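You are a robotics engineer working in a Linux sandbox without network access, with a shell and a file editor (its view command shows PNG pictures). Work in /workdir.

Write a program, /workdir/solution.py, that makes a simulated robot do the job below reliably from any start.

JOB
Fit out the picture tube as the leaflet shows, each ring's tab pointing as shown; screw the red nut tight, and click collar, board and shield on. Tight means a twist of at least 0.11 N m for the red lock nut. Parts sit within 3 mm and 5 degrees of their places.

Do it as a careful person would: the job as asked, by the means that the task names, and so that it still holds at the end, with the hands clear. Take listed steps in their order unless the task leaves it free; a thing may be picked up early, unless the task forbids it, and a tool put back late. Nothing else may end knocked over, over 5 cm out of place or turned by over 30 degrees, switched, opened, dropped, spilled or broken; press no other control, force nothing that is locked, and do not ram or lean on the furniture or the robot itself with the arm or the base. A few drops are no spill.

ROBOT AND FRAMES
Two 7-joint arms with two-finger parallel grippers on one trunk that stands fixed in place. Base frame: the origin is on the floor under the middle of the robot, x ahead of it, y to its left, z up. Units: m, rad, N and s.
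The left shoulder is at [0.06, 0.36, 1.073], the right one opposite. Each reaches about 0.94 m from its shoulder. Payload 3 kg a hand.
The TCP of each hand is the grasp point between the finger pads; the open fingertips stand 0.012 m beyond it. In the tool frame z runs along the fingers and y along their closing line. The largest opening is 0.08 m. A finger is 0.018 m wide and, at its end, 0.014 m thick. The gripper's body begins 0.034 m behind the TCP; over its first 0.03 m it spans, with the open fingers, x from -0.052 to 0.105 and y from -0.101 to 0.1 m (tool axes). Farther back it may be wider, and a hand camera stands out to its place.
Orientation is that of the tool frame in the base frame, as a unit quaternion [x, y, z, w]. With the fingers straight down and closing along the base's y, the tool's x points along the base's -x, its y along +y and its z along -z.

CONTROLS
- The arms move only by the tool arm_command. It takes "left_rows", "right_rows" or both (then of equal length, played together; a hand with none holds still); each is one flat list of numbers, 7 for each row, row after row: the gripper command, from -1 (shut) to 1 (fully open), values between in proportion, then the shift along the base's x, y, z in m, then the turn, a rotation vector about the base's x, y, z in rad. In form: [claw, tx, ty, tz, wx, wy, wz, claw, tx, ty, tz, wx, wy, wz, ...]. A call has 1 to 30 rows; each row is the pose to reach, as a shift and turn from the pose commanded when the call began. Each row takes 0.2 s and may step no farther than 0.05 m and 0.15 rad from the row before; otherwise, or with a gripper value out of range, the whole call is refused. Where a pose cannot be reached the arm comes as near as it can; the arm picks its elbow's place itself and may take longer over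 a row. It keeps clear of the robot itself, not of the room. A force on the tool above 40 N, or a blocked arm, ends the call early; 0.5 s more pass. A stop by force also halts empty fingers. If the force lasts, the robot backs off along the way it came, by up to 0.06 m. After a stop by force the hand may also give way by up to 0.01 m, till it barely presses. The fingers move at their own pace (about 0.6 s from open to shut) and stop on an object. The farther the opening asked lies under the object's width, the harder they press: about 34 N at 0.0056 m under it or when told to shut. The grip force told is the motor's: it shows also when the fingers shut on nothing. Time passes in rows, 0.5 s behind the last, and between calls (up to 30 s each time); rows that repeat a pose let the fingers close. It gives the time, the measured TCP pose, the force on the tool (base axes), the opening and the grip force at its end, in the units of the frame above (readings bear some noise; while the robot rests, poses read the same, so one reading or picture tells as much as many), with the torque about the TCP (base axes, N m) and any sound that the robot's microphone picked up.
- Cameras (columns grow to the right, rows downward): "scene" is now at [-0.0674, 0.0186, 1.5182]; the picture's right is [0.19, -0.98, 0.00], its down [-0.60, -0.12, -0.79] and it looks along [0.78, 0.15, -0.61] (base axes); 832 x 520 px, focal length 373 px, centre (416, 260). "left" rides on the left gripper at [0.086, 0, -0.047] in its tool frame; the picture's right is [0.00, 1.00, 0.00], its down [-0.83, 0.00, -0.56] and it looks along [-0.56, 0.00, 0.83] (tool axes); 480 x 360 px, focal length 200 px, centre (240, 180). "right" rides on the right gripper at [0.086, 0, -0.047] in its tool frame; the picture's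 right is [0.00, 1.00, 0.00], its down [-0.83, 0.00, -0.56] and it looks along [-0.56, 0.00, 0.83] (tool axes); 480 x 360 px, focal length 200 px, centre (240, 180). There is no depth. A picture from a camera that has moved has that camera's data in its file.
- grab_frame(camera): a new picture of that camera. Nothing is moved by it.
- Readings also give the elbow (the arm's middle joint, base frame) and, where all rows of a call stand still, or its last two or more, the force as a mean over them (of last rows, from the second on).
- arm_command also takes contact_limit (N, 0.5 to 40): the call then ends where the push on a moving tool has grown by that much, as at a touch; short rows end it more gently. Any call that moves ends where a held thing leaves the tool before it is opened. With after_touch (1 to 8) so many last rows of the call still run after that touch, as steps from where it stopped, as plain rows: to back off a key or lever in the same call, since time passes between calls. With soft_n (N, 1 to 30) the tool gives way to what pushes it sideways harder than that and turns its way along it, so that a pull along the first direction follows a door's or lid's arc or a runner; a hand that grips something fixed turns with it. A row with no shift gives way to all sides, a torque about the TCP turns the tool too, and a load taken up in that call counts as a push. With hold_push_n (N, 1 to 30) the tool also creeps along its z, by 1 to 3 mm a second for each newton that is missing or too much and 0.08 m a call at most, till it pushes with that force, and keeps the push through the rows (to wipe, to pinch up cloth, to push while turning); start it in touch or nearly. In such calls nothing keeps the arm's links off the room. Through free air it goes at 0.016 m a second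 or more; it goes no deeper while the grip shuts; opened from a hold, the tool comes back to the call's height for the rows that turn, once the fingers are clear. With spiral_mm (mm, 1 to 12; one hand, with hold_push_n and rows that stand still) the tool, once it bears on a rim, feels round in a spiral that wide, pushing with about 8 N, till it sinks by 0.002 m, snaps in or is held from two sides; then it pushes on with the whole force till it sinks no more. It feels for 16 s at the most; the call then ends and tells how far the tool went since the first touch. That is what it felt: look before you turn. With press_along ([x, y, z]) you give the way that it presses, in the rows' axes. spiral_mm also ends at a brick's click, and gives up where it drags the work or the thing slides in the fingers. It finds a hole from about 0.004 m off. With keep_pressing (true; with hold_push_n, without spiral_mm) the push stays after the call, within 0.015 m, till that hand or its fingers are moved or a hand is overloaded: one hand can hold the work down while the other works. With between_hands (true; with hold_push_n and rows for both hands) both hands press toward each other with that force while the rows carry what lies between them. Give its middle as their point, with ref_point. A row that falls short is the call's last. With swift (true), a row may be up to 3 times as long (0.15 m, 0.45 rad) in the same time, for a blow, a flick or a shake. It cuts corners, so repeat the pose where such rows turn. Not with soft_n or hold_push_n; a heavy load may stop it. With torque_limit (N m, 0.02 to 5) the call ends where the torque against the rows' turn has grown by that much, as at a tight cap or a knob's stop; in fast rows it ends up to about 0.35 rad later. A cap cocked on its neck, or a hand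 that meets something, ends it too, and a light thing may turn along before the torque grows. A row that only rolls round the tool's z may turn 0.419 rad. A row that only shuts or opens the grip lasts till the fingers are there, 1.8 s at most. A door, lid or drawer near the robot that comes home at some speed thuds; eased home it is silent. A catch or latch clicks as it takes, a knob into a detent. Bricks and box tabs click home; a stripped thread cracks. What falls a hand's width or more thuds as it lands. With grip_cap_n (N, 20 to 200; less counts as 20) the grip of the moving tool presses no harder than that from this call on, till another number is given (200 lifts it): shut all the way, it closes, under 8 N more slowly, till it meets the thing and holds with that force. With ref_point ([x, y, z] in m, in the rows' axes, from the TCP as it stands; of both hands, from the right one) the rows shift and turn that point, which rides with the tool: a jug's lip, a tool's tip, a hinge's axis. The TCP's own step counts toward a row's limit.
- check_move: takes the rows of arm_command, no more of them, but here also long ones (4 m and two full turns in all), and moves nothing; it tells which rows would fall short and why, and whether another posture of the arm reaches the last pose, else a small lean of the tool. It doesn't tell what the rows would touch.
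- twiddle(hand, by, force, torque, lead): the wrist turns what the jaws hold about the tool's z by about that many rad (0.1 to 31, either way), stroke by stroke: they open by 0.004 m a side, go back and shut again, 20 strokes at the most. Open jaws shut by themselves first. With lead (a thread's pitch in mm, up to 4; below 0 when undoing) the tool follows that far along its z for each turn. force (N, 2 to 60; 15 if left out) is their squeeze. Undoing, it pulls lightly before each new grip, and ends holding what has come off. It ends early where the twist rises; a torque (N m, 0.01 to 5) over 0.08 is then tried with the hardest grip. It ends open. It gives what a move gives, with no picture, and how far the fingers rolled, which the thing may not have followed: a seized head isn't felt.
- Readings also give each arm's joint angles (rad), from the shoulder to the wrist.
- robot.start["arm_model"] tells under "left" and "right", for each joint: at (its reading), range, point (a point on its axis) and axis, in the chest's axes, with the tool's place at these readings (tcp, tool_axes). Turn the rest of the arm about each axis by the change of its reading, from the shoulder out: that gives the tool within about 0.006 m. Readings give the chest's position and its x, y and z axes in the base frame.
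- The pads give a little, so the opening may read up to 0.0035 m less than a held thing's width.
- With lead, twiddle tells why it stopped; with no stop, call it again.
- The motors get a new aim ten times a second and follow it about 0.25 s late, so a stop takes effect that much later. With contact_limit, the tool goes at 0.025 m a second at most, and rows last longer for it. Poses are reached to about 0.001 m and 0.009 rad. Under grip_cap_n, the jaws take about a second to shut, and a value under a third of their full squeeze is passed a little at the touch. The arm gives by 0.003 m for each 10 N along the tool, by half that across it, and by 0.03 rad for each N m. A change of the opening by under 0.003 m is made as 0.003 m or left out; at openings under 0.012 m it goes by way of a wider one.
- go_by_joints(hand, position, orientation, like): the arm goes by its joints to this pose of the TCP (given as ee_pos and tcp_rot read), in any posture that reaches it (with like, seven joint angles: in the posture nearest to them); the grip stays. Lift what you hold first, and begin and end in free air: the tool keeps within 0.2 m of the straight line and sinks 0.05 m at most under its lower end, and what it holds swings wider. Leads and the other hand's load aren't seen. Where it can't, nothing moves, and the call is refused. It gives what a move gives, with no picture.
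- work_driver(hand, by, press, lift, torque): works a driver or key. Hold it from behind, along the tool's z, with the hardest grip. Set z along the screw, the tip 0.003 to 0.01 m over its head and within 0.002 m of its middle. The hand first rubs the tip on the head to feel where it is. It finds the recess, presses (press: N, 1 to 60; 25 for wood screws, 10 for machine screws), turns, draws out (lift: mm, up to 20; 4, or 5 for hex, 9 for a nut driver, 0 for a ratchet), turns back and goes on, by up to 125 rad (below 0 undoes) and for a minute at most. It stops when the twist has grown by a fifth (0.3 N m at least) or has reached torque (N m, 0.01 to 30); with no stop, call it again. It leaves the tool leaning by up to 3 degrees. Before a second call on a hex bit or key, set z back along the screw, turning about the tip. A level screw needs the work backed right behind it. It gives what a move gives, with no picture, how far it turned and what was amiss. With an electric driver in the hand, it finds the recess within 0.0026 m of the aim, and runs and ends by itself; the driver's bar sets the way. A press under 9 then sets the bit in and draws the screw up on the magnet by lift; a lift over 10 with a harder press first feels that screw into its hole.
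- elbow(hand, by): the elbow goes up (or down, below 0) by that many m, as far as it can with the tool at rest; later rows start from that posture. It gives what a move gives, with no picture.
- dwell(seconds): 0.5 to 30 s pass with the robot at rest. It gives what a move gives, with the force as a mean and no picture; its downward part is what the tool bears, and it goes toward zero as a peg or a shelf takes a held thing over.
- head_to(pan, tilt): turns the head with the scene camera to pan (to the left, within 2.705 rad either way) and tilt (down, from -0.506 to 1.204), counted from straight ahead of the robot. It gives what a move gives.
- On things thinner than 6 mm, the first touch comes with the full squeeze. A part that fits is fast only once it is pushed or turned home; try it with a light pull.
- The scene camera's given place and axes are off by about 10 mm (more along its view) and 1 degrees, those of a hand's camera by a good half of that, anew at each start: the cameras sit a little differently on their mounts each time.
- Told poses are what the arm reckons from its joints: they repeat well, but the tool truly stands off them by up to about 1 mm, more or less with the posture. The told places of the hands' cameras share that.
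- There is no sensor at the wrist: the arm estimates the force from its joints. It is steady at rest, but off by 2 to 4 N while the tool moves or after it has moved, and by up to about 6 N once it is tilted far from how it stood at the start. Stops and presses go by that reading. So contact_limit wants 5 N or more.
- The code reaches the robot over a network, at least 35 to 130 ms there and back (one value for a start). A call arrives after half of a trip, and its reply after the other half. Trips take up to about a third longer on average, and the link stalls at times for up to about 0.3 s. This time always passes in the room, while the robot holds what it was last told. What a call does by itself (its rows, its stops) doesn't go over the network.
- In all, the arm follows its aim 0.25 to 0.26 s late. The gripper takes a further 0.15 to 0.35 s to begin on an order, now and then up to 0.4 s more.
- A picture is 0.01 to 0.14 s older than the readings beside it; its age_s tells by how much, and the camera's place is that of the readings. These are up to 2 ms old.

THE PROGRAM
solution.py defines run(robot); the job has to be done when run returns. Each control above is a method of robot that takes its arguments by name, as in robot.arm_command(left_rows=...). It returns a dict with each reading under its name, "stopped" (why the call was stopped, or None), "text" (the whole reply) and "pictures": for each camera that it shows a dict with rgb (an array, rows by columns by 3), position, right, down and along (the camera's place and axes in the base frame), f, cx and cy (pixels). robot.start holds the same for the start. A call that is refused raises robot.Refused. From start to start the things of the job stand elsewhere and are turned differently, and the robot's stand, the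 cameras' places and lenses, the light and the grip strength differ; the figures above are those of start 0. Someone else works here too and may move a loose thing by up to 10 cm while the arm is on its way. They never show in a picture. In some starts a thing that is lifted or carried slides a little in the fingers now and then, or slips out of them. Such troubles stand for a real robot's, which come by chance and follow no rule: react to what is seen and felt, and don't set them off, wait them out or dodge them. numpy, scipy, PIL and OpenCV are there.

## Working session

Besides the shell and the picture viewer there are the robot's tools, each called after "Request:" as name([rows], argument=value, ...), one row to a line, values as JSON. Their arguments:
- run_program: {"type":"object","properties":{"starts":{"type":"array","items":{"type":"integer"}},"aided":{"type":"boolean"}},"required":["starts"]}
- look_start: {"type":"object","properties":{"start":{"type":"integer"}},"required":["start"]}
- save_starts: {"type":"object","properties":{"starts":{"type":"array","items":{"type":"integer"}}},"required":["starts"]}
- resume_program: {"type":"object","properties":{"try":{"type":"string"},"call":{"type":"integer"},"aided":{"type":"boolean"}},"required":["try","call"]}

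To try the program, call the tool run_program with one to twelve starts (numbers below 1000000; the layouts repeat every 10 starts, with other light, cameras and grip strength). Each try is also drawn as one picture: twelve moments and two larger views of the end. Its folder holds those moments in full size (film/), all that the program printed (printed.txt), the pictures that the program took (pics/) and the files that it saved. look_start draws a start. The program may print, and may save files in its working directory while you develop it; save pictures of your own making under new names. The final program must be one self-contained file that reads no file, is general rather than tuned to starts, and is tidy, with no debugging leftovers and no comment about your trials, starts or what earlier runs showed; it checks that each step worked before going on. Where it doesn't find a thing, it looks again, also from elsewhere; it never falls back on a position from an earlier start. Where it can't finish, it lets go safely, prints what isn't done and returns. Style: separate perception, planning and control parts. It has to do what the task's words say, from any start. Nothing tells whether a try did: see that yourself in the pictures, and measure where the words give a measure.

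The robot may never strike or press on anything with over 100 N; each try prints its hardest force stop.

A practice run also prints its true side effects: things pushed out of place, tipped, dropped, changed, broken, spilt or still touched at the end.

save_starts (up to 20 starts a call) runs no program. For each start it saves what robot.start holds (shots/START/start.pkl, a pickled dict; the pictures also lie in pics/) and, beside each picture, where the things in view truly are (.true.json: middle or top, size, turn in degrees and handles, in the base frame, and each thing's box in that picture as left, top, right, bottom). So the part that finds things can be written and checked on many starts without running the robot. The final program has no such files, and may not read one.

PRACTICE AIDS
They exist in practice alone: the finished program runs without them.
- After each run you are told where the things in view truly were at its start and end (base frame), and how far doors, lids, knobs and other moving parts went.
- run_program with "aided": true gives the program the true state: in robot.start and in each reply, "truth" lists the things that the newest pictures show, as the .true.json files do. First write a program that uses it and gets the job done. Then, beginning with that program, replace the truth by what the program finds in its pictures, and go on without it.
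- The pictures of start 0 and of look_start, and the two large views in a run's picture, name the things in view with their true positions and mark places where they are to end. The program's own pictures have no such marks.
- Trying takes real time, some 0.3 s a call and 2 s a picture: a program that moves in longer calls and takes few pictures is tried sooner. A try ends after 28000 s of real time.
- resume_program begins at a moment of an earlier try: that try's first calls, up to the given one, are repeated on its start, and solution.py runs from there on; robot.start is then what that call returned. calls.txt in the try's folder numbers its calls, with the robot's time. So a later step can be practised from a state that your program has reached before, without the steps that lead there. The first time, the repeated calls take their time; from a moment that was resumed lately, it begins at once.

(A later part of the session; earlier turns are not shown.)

```bash
cd /workdir; ls; wc -l src/*.py dbg.py
```

```text
ba.py
base.py
base2.py
build.sh
cal.pkl
cal004.pkl
colours.pkl
dbg.py
exp.py
kin.py
lib.py
mk.sh
pics
runs
shots
solution.py
src
start0
t.py
t_far.py
t_full.py
t_plan.py
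t_survey.py
t_top.py
t_why.py
tools.py
v
    24 src/00_head.py
   292 src/10_geometry.py
    73 src/20_parts.py
   221 src/30_camera.py
   182 src/32_fit.py
   280 src/34_search.py
    60 src/40_scene.py
    76 src/42_tracking.py
    85 src/50_kinematics.py
   125 src/52_grasps.py
   300 src/54_planner.py
   143 src/60_control.py
   356 src/70_job.py
    87 dbg.py
  2304 total
```

```bash
cd /workdir; cat src/00_head.py src/10_geometry.py src/20_parts.py
```

```text
"""Fit out the picture tube: coil, yoke, rings and spacers, nut, collar, board, shield.

The file has five parts: geometry (poses, solids, the parts' shapes), perception (what
the hand cameras show), planning (reach, clearance, grasps), control (arm commands)
and the job itself.  Lengths are in metres, angles in radians, poses are 4x4 matrices.
"""
import functools
import itertools

import cv2
import numpy as np
from scipy import ndimage, sparse
from scipy.spatial.transform import Rotation

MM = 0.001
DEG = np.pi / 180
UP = np.array([0.0, 0.0, 1.0])
HANDS = ("left", "right")


class Failed(Exception):
    """A step did not work; the message says why."""


# ======================================================================================
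# Geometry
# ======================================================================================

def pose(position=(0, 0, 0), turn=(0, 0, 0)):
    """The pose at `position`, turned by the rotation vector `turn`."""
    result = np.eye(4)
    result[:3, :3] = cv2.Rodrigues(np.array(turn, float))[0]
    result[:3, 3] = position
    return result


def upright(position, yaw=0.0):
    return pose(position, UP * yaw)


def shifted(frame, shift):
    result = frame.copy()
    result[..., :3, 3] += shift
    return result


def raised(frame, height):
    return shifted(frame, np.multiply.outer(height, UP))


def placed_at(frame, position):
    return shifted(frame, position - frame[:3, 3])


def nudged(frame, step):
    """`frame` shifted by step[:3] and turned about its origin by step[3:], in outer axes."""
    return placed_at(pose(turn=step[3:]) @ frame, frame[:3, 3] + step[:3])


def step_between(start, end):
    """The step for which nudged(start, step) is `end`."""
    turn = Rotation.from_matrix(end[:3, :3] @ start[:3, :3].T).as_rotvec()
    return np.r_[end[:3, 3] - start[:3, 3], turn]


def close(first, second, distance, angle):
    step = step_between(first, second)
    return norm(step[:3]) < distance and norm(step[3:]) < angle


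def inverse(frame):
    return np.linalg.inv(frame)


def apply(frame, points):
    return points @ frame[:3, :3].T + frame[:3, 3]


def norm(vectors):
    return np.linalg.norm(vectors, axis=-1)


def unit(vectors):
    return vectors / np.maximum(norm(vectors), 1e-12)[..., None]


def heading(bearing):
    """The level unit vector with that bearing."""
    return np.stack([np.cos(bearing), np.sin(bearing), 0 * bearing], -1)


def wrap(angle, period=2 * np.pi):
    return (angle + period / 2) % period - period / 2


def yaw_of(frame):
    return np.arctan2(frame[1, 0] - frame[0, 1], frame[0, 0] + frame[1, 1])


def tilt_of(frame):
    return np.arccos(np.clip(frame[2, 2], -1, 1))


def tool_pose(position, yaw=0.0, lean=(0.0, 0.0)):
    """A hand that points down with its camera toward -x, leant about x and y, then turned by `yaw`."""
    return upright(position, yaw) @ pose(turn=(*lean, 0)) @ pose(turn=(0, np.pi, 0))


def yaw_and_lean(tool):
    """The arguments with which tool_pose gives the orientation of `tool`."""
    hand = tool @ pose(turn=(0, np.pi, 0))
    yaw = yaw_of(hand)
    return yaw, Rotation.from_matrix((upright((0, 0, 0), -yaw) @ hand)[:3, :3]).as_rotvec()[:2]


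def spread(low, high, spacing):
    """The middles of equal pieces, about `spacing` long, of the range from low to high."""
    count = max(1, int(round((high - low) / spacing)))
    return low + (np.arange(count) + 0.5) * (high - low) / count


class Box:
    """A block with the given x, y and z ranges in mm, turned by `yaw` about the z axis."""

    def __init__(self, colour, x, y, z, yaw=0.0, sharp=True):
        self.colour, self.sharp = colour, sharp
        self.low, self.high = np.array([x, y, z], float).T * MM
        self.axes = upright((0, 0, 0), yaw)[:3, :3]

    def distance(self, points):
        points = points @ self.axes
        beyond = np.maximum(self.low - points, points - self.high)
        return norm(np.maximum(beyond, 0)) + np.minimum(beyond.max(-1), 0)

    def hit(self, origins, rays):
        """How far each ray goes till it meets the solid (infinite where it misses)."""
        origins, rays = origins @ self.axes, rays @ self.axes + 1e-12
        first, second = (self.low - origins) / rays, (self.high - origins) / rays
        enter, leave = np.minimum(first, second).max(-1), np.maximum(first, second).min(-1)
        return np.where((enter < leave) & (enter > 0), enter, np.inf)

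    def edges(self, eye, spacing):
        """Points and directions of the lines that may show as edges from `eye`."""
        points, directions = [], []
        for axis in range(3):
            others = [a for a in range(3) if a != axis]
            along = spread(self.low[axis], self.high[axis], spacing)
            for corner in itertools.product(*[(self.low[a], self.high[a]) for a in others]):
                line = np.empty((len(along), 3))
                line[:, axis], line[:, others] = along, corner
                points.append(line)
                directions.append(np.tile(np.eye(3)[axis], (len(along), 1)))
        return np.concatenate(points) @ self.axes.T, np.concatenate(directions) @ self.axes.T


class Cone:
    """An upright cylinder or cut cone, maybe with a bore; sizes in mm."""

    def __init__(self, colour, radius, z, bore=0.0, at=(0, 0), sharp=True):
        self.colour, self.sharp = colour, sharp
        self.radii, self.heights = np.broadcast_to(radius, 2) * MM, np.array(z) * MM
        self.bore, self.middle = bore * MM, np.array([*at, 0]) * MM
        self.slope = np.diff(self.radii)[0] / np.diff(self.heights)[0]

    def _radius(self, z):
        return self.radii[0] + self.slope * (z - self.heights[0])

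    def distance(self, points):
        points = points - self.middle
        radial, z = norm(points[..., :2]), points[..., 2]
        foot = np.clip(z + (radial - self._radius(z)) * self.slope / (1 + self.slope ** 2), *self.heights)
        side = np.hypot(radial - self._radius(foot), z - foot)
        ends = [np.hypot(np.maximum(radial - r, 0), z - height) for r, height in zip(self.radii, self.heights)]
        inside = (radial < self._radius(z)) & (self.heights[0] < z) & (z < self.heights[1])
        return np.minimum(side, np.minimum(*ends)) * np.where(inside, -1, 1)

    @staticmethod
    def _within(origins, rays, radius, growth):
        """The stretch of each ray that lies within a radius that grows along it."""
        a = (rays[..., :2] ** 2).sum(-1) - growth ** 2 + 1e-12
        b = (origins[..., :2] * rays[..., :2]).sum(-1) - radius * growth
        c = (origins[..., :2] ** 2).sum(-1) - radius ** 2
        root = np.sqrt(np.maximum(b * b - a * c, 0)) / np.abs(a)
        near, far = -b / a - root, -b / a + root
        return (np.where(a > 0, near, np.where(growth > 0, far, -np.inf)),
                np.where(a > 0, far, np.where(growth > 0, np.inf, near)))

    def hit(self, origins, rays):
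        origins, rise = origins - self.middle, rays[..., 2] + 1e-12
        first, second = ((height - origins[..., 2]) / rise for height in self.heights)
        enter, leave = self._within(origins, rays, self._radius(origins[..., 2]), self.slope * rise)
        enter, leave = np.maximum(enter, np.minimum(first, second)), np.minimum(leave, np.maximum(first, second))
        if self.bore:
            hole, wall = self._within(origins, rays, self.bore, 0.0)
            enter = np.where((hole < enter) & (enter < wall), wall, enter)
        return np.where((enter < leave) & (enter > 0), enter, np.inf)

    def edges(self, eye, spacing):
        points, directions = [], []
        circles = list(zip(self.radii, self.heights)) + [(self.bore, z) for z in self.heights if self.bore]
        for radius, z in circles:
            angles = spread(0, 2 * np.pi, spacing / radius)
            outward = heading(angles)
            points.append(outward * radius + UP * z)
            directions.append(np.cross(UP, outward))
        eye = eye - self.middle
        cosine = self._radius(eye[2]) / max(norm(eye[:2]), 1e-9)
        if abs(cosine) < 1:
            z = spread(*self.heights, spacing)
            for angle in np.arctan2(eye[1], eye[0]) + np.arccos(cosine) * np.array([-1, 1]):
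                outward = heading(angle)
                points.append(np.outer(self._radius(z), outward) + np.outer(z, UP))
                directions.append(np.tile(unit(UP + self.slope * outward), (len(z), 1)))
        return np.concatenate(points) + self.middle, np.concatenate(directions)


class Loop:
    """A level loop of round wire in the shape of a rounded rectangle; sizes in mm."""

    POWER = 5

    def __init__(self, colour, half_sizes, radius):
        self.colour, self.sharp = colour, True
        self.half, self.radius = np.array(half_sizes) * MM, radius * MM

    def _across(self, points):
        """The level offset of points from the wire's middle line, and the way outward."""
        scaled = points[..., :2] / self.half + 1e-9
        size = (np.abs(scaled) ** self.POWER).sum(-1, keepdims=True) ** (1 / self.POWER)
        slope = np.sign(scaled) * np.abs(scaled / size) ** (self.POWER - 1) / self.half
        return (size[..., 0] - 1) / norm(slope), unit(slope)

    def line(self, angles):
        """Points of the middle line at the given bearings, and the wire's direction there."""
        ways = np.c_[np.cos(angles), np.sin(angles)]
        points = ways / (np.abs(ways / self.half) ** self.POWER).sum(1, keepdims=True) ** (1 / self.POWER)
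        outward = np.c_[self._across(points)[1], np.zeros(len(ways))]
        return np.c_[points, np.full(len(ways), self.radius)], np.cross(UP, outward)

    def distance(self, points):
        return np.hypot(self._across(points)[0], points[..., 2] - self.radius) - self.radius

    def hit(self, origins, rays):
        reach = (self.radius - origins[..., 2]) / (rays[..., 2] + 1e-12)
        offset, outward = self._across(origins + reach[..., None] * rays)
        steepness = np.abs(rays[..., 2]) / np.hypot(rays[..., 2], (rays[..., :2] * outward).sum(-1))
        return np.where((np.abs(offset) * steepness < self.radius) & (reach > 0), reach, np.inf)

    def edges(self, eye, spacing):
        points, directions = self.line(spread(0, 2 * np.pi, spacing / self.half.mean()))
        side = unit(np.cross(directions, points - eye)) * self.radius
        return np.r_[points + side, points - side], np.r_[directions, directions]


class Moved:
    """A solid put at another pose."""

    def __init__(self, solid, frame):
        self.colour, self.sharp = solid.colour, solid.sharp
        self.solid, self.frame, self.back = solid, frame, inverse(frame)

    def distance(self, points):
        return self.solid.distance(apply(self.back, points))

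    def hit(self, origins, rays):
        return self.solid.hit(apply(self.back, origins), rays @ self.frame[:3, :3])

    def edges(self, eye, spacing):
        points, directions = self.solid.edges(apply(self.back, eye), spacing)
        return apply(self.frame, points), directions @ self.back[:3, :3]


class Kind:
    """One sort of thing.  Its frame lies at the middle of its underside, with x to its front."""

    def __init__(self, name, shape, period=2 * np.pi, mistakes=()):
        self.name, self.shape = name, shape
        self.period = period  # the turn after which it looks the same; 0 for a round thing
        self.mistakes = mistakes  # turns after which it looks nearly the same
        self.skin = np.concatenate([solid.edges(UP, 6 * MM)[0] for solid in shape])
        self.radius = norm(self.skin[:, :2]).max()
        self.bottom, self.height = self.skin[:, 2].min(), self.skin[:, 2].max()


class Body:
    """A thing of some kind at some pose."""

    def __init__(self, kind, frame):
        self.kind, self.frame = kind, frame

    def distance(self, points, reach=np.inf):
        """The distance of points from the body; beyond `reach`, a lower bound of it."""
        local = apply(inverse(self.frame), points)
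        distances = np.max([norm(local[:, :2]) - self.kind.radius, local[:, 2] - self.kind.height,
                            self.kind.bottom - local[:, 2]], 0)
        near = distances < reach
        if near.any():
            distances[near] = np.min([solid.distance(local[near]) for solid in self.kind.shape], 0)
        return distances


def cast(bodies, eye, rays):
    """How far each ray from `eye` goes, the number of the solid it meets (-1: none), and the solids."""
    reach, index, solids = np.full(len(rays), 1e6), np.full(len(rays), -1), []
    for body in bodies:
        kind, origin, local = body.kind, apply(inverse(body.frame), eye), rays @ body.frame[:3, :3]
        middle, half = (kind.height + kind.bottom) / 2, (kind.height - kind.bottom) / 2
        near = np.flatnonzero(norm(np.cross(local, origin - middle * UP)) < 1.05 * np.hypot(kind.radius, half))
        for number, solid in enumerate(kind.shape if len(near) else ()):
            hits = solid.hit(origin, local[near])
            first = hits < reach[near]
            reach[near[first]], index[near[first]] = hits[first], len(solids) + number
        solids += kind.shape
    return reach, index, solids


@functools.lru_cache(maxsize=None)
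def hand_kind(gap):
    """The palm and the fingers of a hand in its tool frame, with the fingers `gap` mm apart."""
    shape = [Box(None, (-19, 19), (-101, 101), (-100, -34))]
    for side in (-1, 1):
        shape += [Box(None, (-9.5, 9.5), sorted((side * (gap / 2 - 0.5), side * (gap / 2 + 14))), (-10, 12)),
                  Box(None, (-11, 11), sorted((side * (gap / 2 + 1), side * (gap / 2 + 26))), (-34, -8))]
    return Kind("hand", shape)


def magnet_ring(colour):
    return Kind(f"{colour} ring", [Cone(colour, 21.3, (0, 4.2), bore=14.8),
                                   Box(colour, (20.5, 36), (-4.75, 4.75), (0, 4.2))])


TUBE = Kind("tube", [
    Box("dark", (-86, 86), (-106, 106), (0, 18)),
    Box("dark", (-84, 84), (-104, 104), (18, 22), sharp=False),
    Box("dark", (-66, 66), (-80, 80), (22, 48), sharp=False),
    Box("dark", (-56, 56), (-68, 68), (48, 66), sharp=False),
    Cone("dark", (62, 45), (66, 88), sharp=False),
    Cone("grey", (45, 30), (88, 102), sharp=False),
    Cone("grey", (30, 17), (102, 118), sharp=False),
    Cone("grey", (17, 11), (118, 131), sharp=False),
    Cone("grey", 11, (131, 204)),
    Cone("grey", (11, 8), (204, 206), sharp=False),
    Cone("black", 5, (206, 216)),
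    Box("red", (30, 45), (-6, 6), (88, 104)),
    Box("red", (-57, -46), (-9, 9), (70, 84), sharp=False),
    Box("black", (30, 45), (-6, 6), (88, 104), yaw=120 * DEG),
    Box("black", (30, 45), (-6, 6), (88, 104), yaw=-120 * DEG)], mistakes=[np.pi])
COIL = Kind("coil", [Loop("blue", (76.3, 96.3), 5)], np.pi)
YOKE = Kind("yoke", [
    Cone("white", 42.5, (0, 4)),
    Cone("copper", 40.5, (4, 9)),
    Cone("copper", (40.5, 27), (9, 16.5)),
    Cone("black", 26.5, (16.5, 36)),
    Cone("white", 22, (36, 40)),
    Cone("white", 14.3, (40, 76), bore=11.5),
    Box("tan", (23, 31), (-12, 12), (20, 35))])
RINGS = PURPLE, GREEN, YELLOW = [magnet_ring(colour) for colour in ("purple", "green", "yellow")]
SPACER = Kind("spacer", [Cone("white", 19.5, (0, 4.2), bore=14.5)], 0)
NUT = Kind("nut", [Cone("red", 19.7, (0, 9), bore=14.6)], 0)
COLLAR = Kind("collar", [Cone("steel", 15.7, (8.8, 9), bore=11.3), Cone(None, 15.7, (0, 8.8), bore=11.3)], 0)
BOARD = Kind("board", [
    Cone("black", 9, (0, 13)),
    Box("brown", (-33, 33), (-28, 28), (13, 14.5)),
    Box("black", (-18, 6), (-17, 17), (14.5, 18.5)),
    Box("white", (25.7, 32.3), (-12, 12), (14.5, 22.5)),
    Cone("blue", 2.5, (14.5, 22.5), at=(28, 21)),
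    Cone("blue", 2.5, (14.5, 22.5), at=(28, -21))], mistakes=[np.pi])
SHIELD = Kind("shield", [Box("steel", (-13.8, 13.8), (-18.8, 18.8), (13.4, 13.6)),
                         Box(None, (-13.8, 13.8), (-18.8, 18.8), (0, 13.4))], np.pi, [np.pi / 2])
POSTS = Kind("posts", [Cone("black", radius, z, at=(x, y)) for x in (14, -54) for y in (-100, -33.3, 33.3, 100)
                       for radius, z in ((16, (8, 16)), (14, (16, 18.5)))])
TRAY = Kind("ring board", [Box(None, (-92.5, 92.5), (-135, 135), (0, 8)), *POSTS.shape], np.pi)

# The leaflet: each part with its place in the tube's frame, in the order of fitting.
LEAFLET = [(kind, upright(np.array([x, 0, z]) * MM, yaw * DEG)) for kind, x, z, yaw in (
    (COIL, 0, 22, 0), (YOKE, 0, 104, 0),
    (PURPLE, 0, 144, -90), (SPACER, 0, 148.2, 0),
    (GREEN, 0, 152.4, 0), (SPACER, 0, 156.6, 0),
    (YELLOW, 0, 160.8, 90), (SPACER, 0, 165, 0),
    (NUT, 0, 169.2, 0), (COLLAR, 0, 180, 0), (BOARD, 0, 205, 0), (SHIELD, -6, 219.7, 0))]
CLICKING = (COLLAR, BOARD, SHIELD)
FLAT_TOPS = {BOARD: 18.5 * MM, SHIELD: 13.6 * MM}  # where fingertips can press on their middles
LATEST_TOUCH = {YOKE: 30 * MM, COLLAR: 5 * MM}  # how far over its seat a well-aimed part may first bear
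SLEEVE_TOP = 180 * MM  # over the table, with the yoke in place
THREAD_START = 174 * MM  # where the nut's underside meets the thread
LOWEST_OVER_NECK = 183.5 * MM  # the lowest tool point at which the palm clears the neck
FINGERTIP = 12.4 * MM  # beyond the tool point
```

```bash
cd /workdir; cat src/30_camera.py src/32_fit.py
```

```text
# ======================================================================================
# Perception
# ======================================================================================

# Colour classes as (low, high) ranges of hue (degrees), saturation and value, in a picture
# whose white balance and brightness have been evened out.
ANY = (-999, 999)
COLOURS = {
    "purple": ((253, 310), (0.2, 9), (0.15, 9)),
    "green": ((85, 175), (0.2, 9), (0.15, 9)),
    "yellow": ((40, 75), (0.4, 9), (0.4, 9)),
    "red": ((-25, 14), (0.42, 9), (0.15, 9)),
    "blue": ((200, 252), (0.2, 9), (0.15, 9)),
    "copper": ((11, 26), (0.54, 9), (0.2, 9)),
    "brown": ((16, 36), (0.54, 9), (0.25, 9)),
    "tan": ((14, 36), (0.38, 9), (0.22, 9)),
    "wood": ((20, 42), (0.25, 0.62), (0.2, 9)),
    "table": ((20, 42), (0.25, 0.7), (0.4, 9)),
    "white": (ANY, (-9, 0.24), (0.52, 9)),
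    "steel": (ANY, (-9, 0.24), (0.36, 9)),
    "grey": (ANY, (-9, 0.2), (0.33, 9)),
    "dark": (ANY, ANY, (-9, 0.42)),
    "black": (ANY, (-9, 0.5), (-9, 0.35)),
}
LOOK_ALIKE = ({"white", "steel", "grey"}, {"dark", "black"}, {"copper", "brown", "tan", "wood"})


def alike(colour, other):
    return colour == other or any({colour, other} <= group for group in LOOK_ALIKE)


def colour_match(hsv, colour):
    """How well (0 to 1) each pixel fits a colour class."""
    match = np.ones(hsv.shape[:-1], np.float32)
    for channel, ((low, high), softness) in enumerate(zip(COLOURS[colour], (6, 0.12, 0.14))):
        inside = np.minimum(hsv[..., channel] - low, high - hsv[..., channel])
        match *= np.clip(0.5 + inside / softness, 0, 1)
    return match


def sample(image, pixels):
    """Bilinear samples of `image` at pixels[..., (column, row)]."""
    flat = pixels.reshape(-1, 2).astype(np.float32)
    padded = np.zeros((len(flat) // 1000 + 1, 1000, 2), np.float32)
    padded.reshape(-1, 2)[:len(flat)] = flat
    values = cv2.remap(image, padded, None, cv2.INTER_LINEAR, borderMode=cv2.BORDER_REPLICATE)
    values = values.reshape(-1, *image.shape[2:])[:len(flat)]
    return values.reshape(pixels.shape[:-1] + image.shape[2:])


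def camera_pose(picture):
    axes = np.transpose([picture["right"], picture["down"], picture["along"]])
    return pose(picture["position"], Rotation.from_matrix(axes).as_rotvec())


class View:
    """A picture of a hand camera with the place that it was taken from."""

    def __init__(self, picture, hand, tool, gap):
        self.hand, self.tool, self.gap = hand, tool, gap
        self.rgb = np.asarray(picture["rgb"], np.uint8)
        self.focal = float(picture["f"])
        self.centre = np.array([picture["cx"], picture["cy"]], float) - 0.5
        self.told = self.camera = camera_pose(picture)
        self.body = Body(hand_kind(round(gap / MM)), tool)
        self.maps = {}

    def finger_tint(self):
        """The colour cast, read off the grey fingers."""
        spots = [(0.0105, side * (self.gap / 2 + y), z) for side in (-1, 1)
                 for y in (0.008, 0.011, 0.014) for z in (-0.018, -0.021, -0.024)]
        colours = sample(self.rgb, self.project(apply(self.tool, np.array(spots)))[0]) + 1.0
        return np.median(colours / colours[:, 1:2], axis=0)

    def balance(self, tint):
        """Evens out the colour cast, and the brightness by that of the wood in view."""
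        hsv = cv2.cvtColor(np.float32(self.rgb / (255 * tint)), cv2.COLOR_RGB2HSV)
        hsv[..., 0] = (hsv[..., 0] + 40) % 360 - 40
        wood = hsv[colour_match(hsv, "wood") > 0.5, 2]
        if len(wood) > 3000:
            hsv[..., 2] *= np.clip(0.62 / np.quantile(wood, 0.6), 0.7, 1.6)
        self.hsv, self.maps = hsv, {}
        self.open = self.open_mask()
        pixels = np.dstack(np.meshgrid(*map(np.arange, self.rgb.shape[1::-1]))).astype(float)
        self.steepness = np.float32(np.maximum(-self.rays(pixels)[..., 2], 0) * self.open)
        self.steepness[0], self.steepness[:, 0], self.steepness[:, -1] = 0, 0, 0
        self.smooth = cv2.GaussianBlur(np.float32(self.rgb) / 255, (0, 0), 0.6)

    def colour(self, name):
        if name not in self.maps:
            self.maps[name] = colour_match(self.hsv, name)
        return self.maps[name]

    @property
    def eye(self):
        return self.camera[:3, 3]

    def project(self, points):
        """Pixels and depths of `points`."""
        local = (points - self.eye) @ self.camera[:3, :3]
        depth = np.maximum(local[..., 2], 1e-4)
        return self.centre + self.focal * local[..., :2] / depth[..., None], depth

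    def rays(self, pixels):
        local = np.concatenate([(pixels - self.centre) / self.focal, np.ones_like(pixels[..., :1])], -1)
        return unit(local @ self.camera[:3, :3].T)

    def open_mask(self):
        """1 where the camera's own hand does not hide the room."""
        mask = np.ones(self.rgb.shape[:2], np.uint8)
        mask[338:] = 0
        for side in (-1, 1):
            corners = [(x, side * (self.gap / 2 + y), z) for x in (-0.014, 0.014)
                       for y, z in ((-0.004, 0.016), (0.018, 0.016), (-0.004, -0.04), (0.034, -0.04))]
            pixels, _ = self.project(apply(self.tool, np.array(corners)))
            cv2.fillConvexPoly(mask, cv2.convexHull(np.int32(pixels.clip(-3000, 3000))), 0)
        return mask


class Calibration:
    """Finds how the hand cameras truly sit, from points that several views share."""

    MOUNT_SPREAD = np.array([8 * MM] * 3 + [0.8 * DEG] * 3)
    ARM_SPREAD = np.array([0.4 * MM] * 3 + [0.06 * DEG] * 3)

    def __init__(self):
        self.mount = {hand: np.zeros(6) for hand in HANDS}
        self.views, self.features, self.links = [], [], []
        self.points = np.zeros((0, 3))
        self.tint = {hand: np.ones(3) for hand in HANDS}

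    def correct(self, view):
        view.camera = view.told @ pose(self.mount[view.hand][:3], self.mount[view.hand][3:])
        view.balance(self.tint[view.hand])

    def add(self, view):
        """Takes in a view and matches its features with those of the earlier ones."""
        self.correct(view)
        grey = cv2.cvtColor(view.rgb, cv2.COLOR_RGB2GRAY)
        sift = cv2.SIFT_create(900, contrastThreshold=0.015, enable_precise_upscale=True)
        keys, codes = sift.detectAndCompute(grey, view.open_mask())
        if len(keys) < 2:
            return
        pixels, codes = np.array([key.pt for key in keys]), unit(np.sqrt(codes))
        for index, (other, (other_pixels, other_codes)) in enumerate(zip(self.views, self.features)):
            baseline = unit(other.eye - view.eye)
            mine, theirs = view.rays(pixels), other.rays(other_pixels)
            off_plane = np.abs(unit(np.cross(mine, baseline)) @ theirs.T)
            likeness = np.where(off_plane < 0.1, codes @ other_codes.T, 0)
            best = likeness.argmax(1)
            second, first = np.sqrt(np.abs(2 - 2 * np.partition(likeness, -2, axis=1)[:, -2:].T))
            good = (first < 0.72 * second) & (likeness.argmax(0)[best] == np.arange(len(best)))
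            self.links += [((len(self.views), i), (index, best[i])) for i in np.flatnonzero(good)]
        self.views.append(view)
        self.features.append((pixels, codes))

    def _tracks(self):
        """View numbers, track numbers and pixels of the features seen three times or more."""
        first = np.cumsum([0] + [len(pixels) for pixels, _ in self.features])
        ends = np.array([[first[view] + i for view, i in link] for link in self.links]).reshape(-1, 2)
        graph = sparse.coo_matrix((np.ones(len(ends)), ends.T), (first[-1], first[-1]))
        track = sparse.csgraph.connected_components(graph, directed=False)[1]
        view = np.repeat(np.arange(len(self.views)), np.diff(first))
        _, pair, repeats = np.unique(track * len(self.views) + view, return_inverse=True, return_counts=True)
        keep = repeats[pair] == 1
        keep &= np.bincount(track, keep)[track] >= 3
        pixels = np.concatenate([pixels for pixels, _ in self.features])
        return view[keep], np.unique(track[keep], return_inverse=True)[1], pixels[keep]

    def solve(self):
        """Bundle adjustment of the views' places, tied to the arms' readings by the mounts."""
        seen_in, track, pixels = self._tracks()
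        if len(track) < 60:
            return False
        count, tracks = len(self.views), track.max() + 1
        focal = np.array([view.focal for view in self.views])[seen_in, None]
        slopes = (pixels - np.array([view.centre for view in self.views])[seen_in]) / focal
        state = np.array([self.mount[view.hand] for view in self.views] + [self.mount[h] for h in HANDS])
        ties = np.eye(count + 2)
        ties[np.arange(count), [count + HANDS.index(view.hand) for view in self.views]] = -1
        ties = np.kron(ties, np.eye(6)) / np.r_[np.tile(self.ARM_SPREAD, count), np.tile(self.MOUNT_SPREAD, 2)][:, None]
        weight = np.ones(len(track))
        for scale in np.geomspace(6, 0.4, 14):
            cameras = np.array([view.told @ pose(s[:3], s[3:]) for view, s in zip(self.views, state)])
            axes, eyes = cameras[seen_in, :3, :3], cameras[seen_in, :3, 3]
            by_point = np.concatenate([np.tile(np.eye(2), (len(track), 1, 1)), -slopes[..., None]], 2)
            planes = by_point @ axes.transpose(0, 2, 1)
            for _ in range(2):
                normal = np.einsum("n,nki,nkj->nij", weight, planes, planes)
                total, moment = np.zeros((tracks, 3, 3)), np.zeros((tracks, 3))
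                np.add.at(total, track, normal)
                np.add.at(moment, track, np.einsum("nij,nj->ni", normal, eyes))
                spreads = np.linalg.inv(total + 1e-9 * np.eye(3))
                points = np.einsum("nij,nj->ni", spreads, moment)
                local = np.einsum("nji,nj->ni", axes, points[track] - eyes)
                gain = focal[:, 0] / np.maximum(local[:, 2], 0.03)
                miss = np.einsum("nki,ni->nk", by_point, local) * gain[:, None]
                trust = (1 + (norm(miss) / scale) ** 2) ** -2 * (local[:, 2] > 0.05)
                used, weight = weight, (trust + 1e-9) * gain ** 2 / 0.3 ** 2
            by_camera = np.concatenate([-by_point, np.cross(by_point, local[:, None])], 2)
            own, pull = np.zeros((count + 2, 6, 6)), np.zeros((count + 2, 6))
            np.add.at(own, seen_in, np.einsum("n,nki,nkj->nij", used, by_camera, by_camera))
            np.add.at(pull, seen_in, np.einsum("n,nki,nk->ni", used / gain, by_camera, miss))
            shared = np.zeros((tracks, count + 2, 6, 3))
            shared[track, seen_in] = np.einsum("n,nki,nkj->nij", used, by_camera, planes)
            shared = shared.reshape(tracks, -1, 3)
            system = sparse.block_diag(own).toarray() + ties.T @ ties
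            system -= np.tensordot(shared @ spreads, shared, ([0, 2], [0, 2]))
            state = state - np.linalg.solve(system, pull.ravel() + ties.T @ ties @ state.ravel()).reshape(-1, 6)
        for view, camera in zip(self.views, cameras):
            view.camera = camera
        for hand in {view.hand for view in self.views}:
            self.tint[hand] = np.median([view.finger_tint() for view in self.views if view.hand == hand], axis=0)
        for view in self.views:
            view.balance(self.tint[view.hand])
        self.mount = dict(zip(HANDS, state[count:]))
        sound = np.bincount(track, norm(miss) < 0.8) >= 3
        self.points = points[sound & (np.trace(spreads, axis1=1, axis2=2) < (4 * MM) ** 2)]
        return len(self.points) >= 20


def colour_samples(kind, frame, eye, rays, cell, others=()):
    """What a grid of rays would show of a part, as {colour: (points, weights)}.

    The points are in the part's frame.  Those of a colour weigh positive, those just beside
    it negative, so that a perfect match sums to 1.  `cell` is the grid's pitch at the part.
    """
    reach, index, solids = cast([Body(kind, frame), *others], eye, rays.reshape(-1, 3))
    reach, index = reach.reshape(rays.shape[:2]), index.reshape(rays.shape[:2])
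    own = (index >= 0) & (index < len(kind.shape))
    names = [solid.colour for solid in solids] + ["nothing"]
    found = {}
    for colour in sorted({solid.colour for solid in kind.shape} - {None}):
        inside = own & np.array([name == colour for name in names])[index]
        if inside.sum() < 4:
            continue
        gap, nearest = ndimage.distance_transform_edt(~inside, return_indices=True)
        differs = np.array([name is not None and not alike(name, colour) for name in names])[index]
        beside = differs & (gap * cell < max(3.5 * MM, 0.06 * kind.radius, 1.5 * cell))
        depth = np.where(own, reach, reach[tuple(nearest)])
        points, weights = [], []
        for cells, sign in ((inside, 1), (beside, -1)):
            chosen = np.flatnonzero(cells)
            chosen = chosen[np.random.default_rng(0).permutation(len(chosen))[:120]]
            points.append(eye + rays.reshape(-1, 3)[chosen] * depth.ravel()[chosen, None])
            weights.append(np.full(len(chosen), sign * inside.sum() ** 0.33 / max(len(chosen), 20)))
        found[colour] = (apply(inverse(frame), np.concatenate(points)), np.concatenate(weights))
    total = sum(weights[weights > 0].sum() for _, weights in found.values())
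    return {colour: (points, weights / total) for colour, (points, weights) in found.items()}


class Template:
    """The colours that a view should show of a part at about a given pose."""

    def __init__(self, kind, frame, view, others=()):
        self.view, self.samples = view, {}
        pixels, depth = view.project(apply(frame, kind.skin))
        scale = view.focal / np.median(depth)
        low = np.maximum(pixels.min(0) - 5 * MM * scale, 0)
        high = np.minimum(pixels.max(0) + 5 * MM * scale, view.rgb.shape[1::-1])
        self.size = 0.0
        if (high - low).min() > 4 and depth.min() > 0.02:
            pitch = max((high - low).max() / 70, 0.7)
            grid = np.dstack(np.meshgrid(*[np.arange(a, b, pitch) for a, b in zip(low, high)]))
            others = [*others, view.body]
            self.samples = colour_samples(kind, frame, view.eye, view.rays(grid), pitch / scale, others)
            inside = ((pixels >= low) & (pixels <= high)).all(1).mean()
            self.size = scale * inside ** 2 * bool(self.samples)

    def scores(self, frames):
        """How well the picture fits the part at each of these poses (1: perfectly)."""
        total = np.zeros(len(frames))
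        local = (inverse(self.view.camera) @ frames)[:, :3].astype(np.float32)
        for colour, (points, weights) in self.samples.items():
            seen = np.float32(np.c_[points, np.ones(len(points))]) @ local.transpose(0, 2, 1)
            pixels = seen[..., :2] * (self.view.focal / np.maximum(seen[..., 2:], 1e-3)) + self.view.centre
            total += sample(self.view.colour(colour), pixels) @ weights
        return total


def colour_scores(templates, frames):
    sizes = np.array([template.size for template in templates])
    return sizes @ [template.scores(frames) for template in templates] / max(sizes.sum(), 1e-9)


def visible_edges(kind, frame, view, others):
    """The edges of a part that a view should show: points and directions in the part's
    frame, and the colours on their two sides (None where unknown or the same)."""
    eye = apply(inverse(frame), view.eye)
    spacing = max(2 * norm(eye) / view.focal, kind.radius / 40)
    edges = [(*solid.edges(eye, spacing), number) for number, solid in enumerate(kind.shape) if solid.sharp]
    points, directions = (np.concatenate([edge[k] for edge in edges]) for k in (0, 1))
    owner = np.concatenate([np.full(len(edge[0]), edge[2]) for edge in edges])
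    pixels, across = edge_pixels(view, frame, points, directions)
    keep = ((pixels > 6) & (pixels < np.subtract(view.rgb.shape[1::-1], 7))).all(1)
    points, directions, owner, pixels, across = (a[keep] for a in (points, directions, owner, pixels, across))
    bodies = [Body(kind, frame), *others, view.body]
    rays = view.rays(np.concatenate([pixels + shift * across for shift in (-0.3, 0.3, -3, 3)]))
    reach, index, solids = cast(bodies, view.eye, rays)
    behind, index = reach.reshape(4, -1) - norm(apply(frame, points) - view.eye), index.reshape(4, -1)
    mine = index[:2] == owner
    outline = (mine[0] != mine[1]) & (np.where(mine[0], behind[1], behind[0]) > -1.5 * MM)
    crease = mine.all(0) & (behind[:2].max(0) > -0.6 * MM)
    names = np.array([solid.colour for solid in solids] + [None], object)
    at_hand = (index >= len(solids) - len(view.body.kind.shape)).any(0)
    keep = (outline | crease) & ~at_hand
    sides = names[index[:2, keep]]
    sides[:, [alike(*pair) for pair in sides.T]] = None
    return points[keep], directions[keep], sides


def edge_pixels(view, frame, points, directions):
    """Where edge points lie in a view, and the unit steps across the edges there."""
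    pixels = view.project(apply(frame, points))[0]
    along = unit(view.project(apply(frame, points + 0.1 * MM * directions))[0] - pixels)
    return pixels, np.c_[-along[:, 1], along[:, 0]]


def match_edges(view, pixels, across, sides, slack):
    """How far across each edge the picture's edge lies, and how clear that is (0 to 1)."""
    offsets = np.arange(-2.5 * slack - 2, 2.5 * slack + 2.1, 0.5)
    line = pixels[:, None] + offsets[:, None] * across[:, None]
    colours = sample(view.smooth, line)
    slope = norm(colours[:, 2:] - colours[:, :-2])[:, 1:-1]
    change = np.zeros(line.shape[:2])
    for colour in set(sides.ravel()) - {None}:
        sign = (sides[1] == colour) * 1.0 - (sides[0] == colour)
        change += sign[:, None] * sample(view.colour(colour), line)
    known = (sides != None).any(0)[:, None]  # noqa: E711
    expected = np.where(known, np.clip(0.3 + 1.5 * (change[:, 4:] - change[:, :-4]), 0, 1), 0.5)
    offsets = offsets[2:-2]
    peak = (slope[:, 1:-1] >= slope[:, 2:]) & (slope[:, 1:-1] > slope[:, :-2])
    clear = (slope / (slope + 0.08) * expected)[:, 1:-1] * peak
    best = (clear * np.exp(-0.5 * (offsets[1:-1] / slack) ** 2)).argmax(1)
    rows = np.arange(len(best))
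    before, top, after = (slope[rows, best + k] for k in range(3))
    fine = 0.25 * (before - after) / np.minimum(before - 2 * top + after, -1e-6)
    return offsets[best + 1] + np.clip(fine, -0.25, 0.25), clear[rows, best]


class Fit:
    """Finds the pose of a part in some views, near a guess.

    `doubt` holds the guess's likely error along and about the axes of the pose `pivot` (else
    the base's axes through the part); `others` are bodies that may hide the part.
    Results: frame, score (colours), support (edges).
    """

    def __init__(self, kind, views, guess, doubt, pivot=None, others=(), search=True):
        self.kind, self.views, self.guess, self.others = kind, views, guess, list(others)
        pivot = pose(guess[:3, 3]) if pivot is None else pivot
        self.basis = np.kron(np.eye(2), pivot[:3, :3]) * doubt
        self.basis[:3, 3:] = np.cross(self.basis[3:, 3:].T, guess[:3, 3] - pivot[:3, 3]).T
        self.frame, self.support, self.error = guess, 0.0, np.array(doubt)
        if search:
            self._search()
        for slack in (2.0, 1.2, 0.8):
            self._snap(slack)
        self.score = colour_scores(self._templates(), self.frame[None])[0]
        self.merit = self.score + self.support
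        self.good = self.score > 0.2 and self.support > 0.5

    def _templates(self):
        return [Template(self.kind, self.frame, view, self.others) for view in self.views]

    def _search(self):
        """A narrowing random search for the pose at which the colours fit best."""
        random, middle, width = np.random.default_rng(0), np.zeros(6), np.full(6, 1.2)
        for round_number in range(6):
            if round_number % 3 == 0:
                templates = self._templates()
            tries = middle + width * np.r_[np.zeros((1, 6)), random.normal(size=(250, 6))]
            steps = tries @ self.basis.T
            frames = np.tile(self.guess, (len(steps), 1, 1))
            frames[:, :3, :3] = Rotation.from_rotvec(steps[:, 3:]).as_matrix() @ self.guess[:3, :3]
            frames[:, :3, 3] += steps[:, :3]
            order = np.argsort(0.004 * (tries ** 2).sum(1) - colour_scores(templates, frames))
            middle, width = tries[order[0]], 0.45 * width + 0.3 * tries[order[:12]].std(0)
            self.frame = frames[order[0]]

    def _snap(self, slack):
        """Gauss-Newton steps that lay the part's edges on those in the pictures."""
        edges = [(view, *visible_edges(self.kind, self.frame, view, self.others)) for view in self.views]
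        edges = [edge for edge in edges if len(edge[1]) > 8]
        prior = np.linalg.inv(self.basis @ self.basis.T)
        for _ in range(4 if edges else 0):
            system, pull, agree = prior.copy(), prior @ step_between(self.frame, self.guess), []
            for view, points, directions, sides in edges:
                pixels, across = edge_pixels(view, self.frame, points, directions)
                miss, clear = match_edges(view, pixels, across, sides, slack)
                world = apply(self.frame, points)
                slope = np.c_[across, -(across * (pixels - view.centre)).sum(1) / view.focal]
                slope = slope @ view.camera[:3, :3].T * view.focal / view.project(world)[1][:, None]
                slope = np.c_[slope, np.cross(world - self.frame[:3, 3], slope)]
                weight = clear / (1 + (miss / (0.6 * slack)) ** 2) ** 2 * min(1, 150 / len(miss)) / 0.7 ** 2
                system += slope.T @ (slope * weight[:, None])
                pull += slope.T @ (weight * miss)
                agree.append((clear > 0.15) & (np.abs(miss) < 1))
            self.frame = nudged(self.frame, np.linalg.solve(system, pull))
            self.support = np.concatenate(agree).mean()
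            self.error = np.sqrt(np.diag(np.linalg.inv(system)))
```

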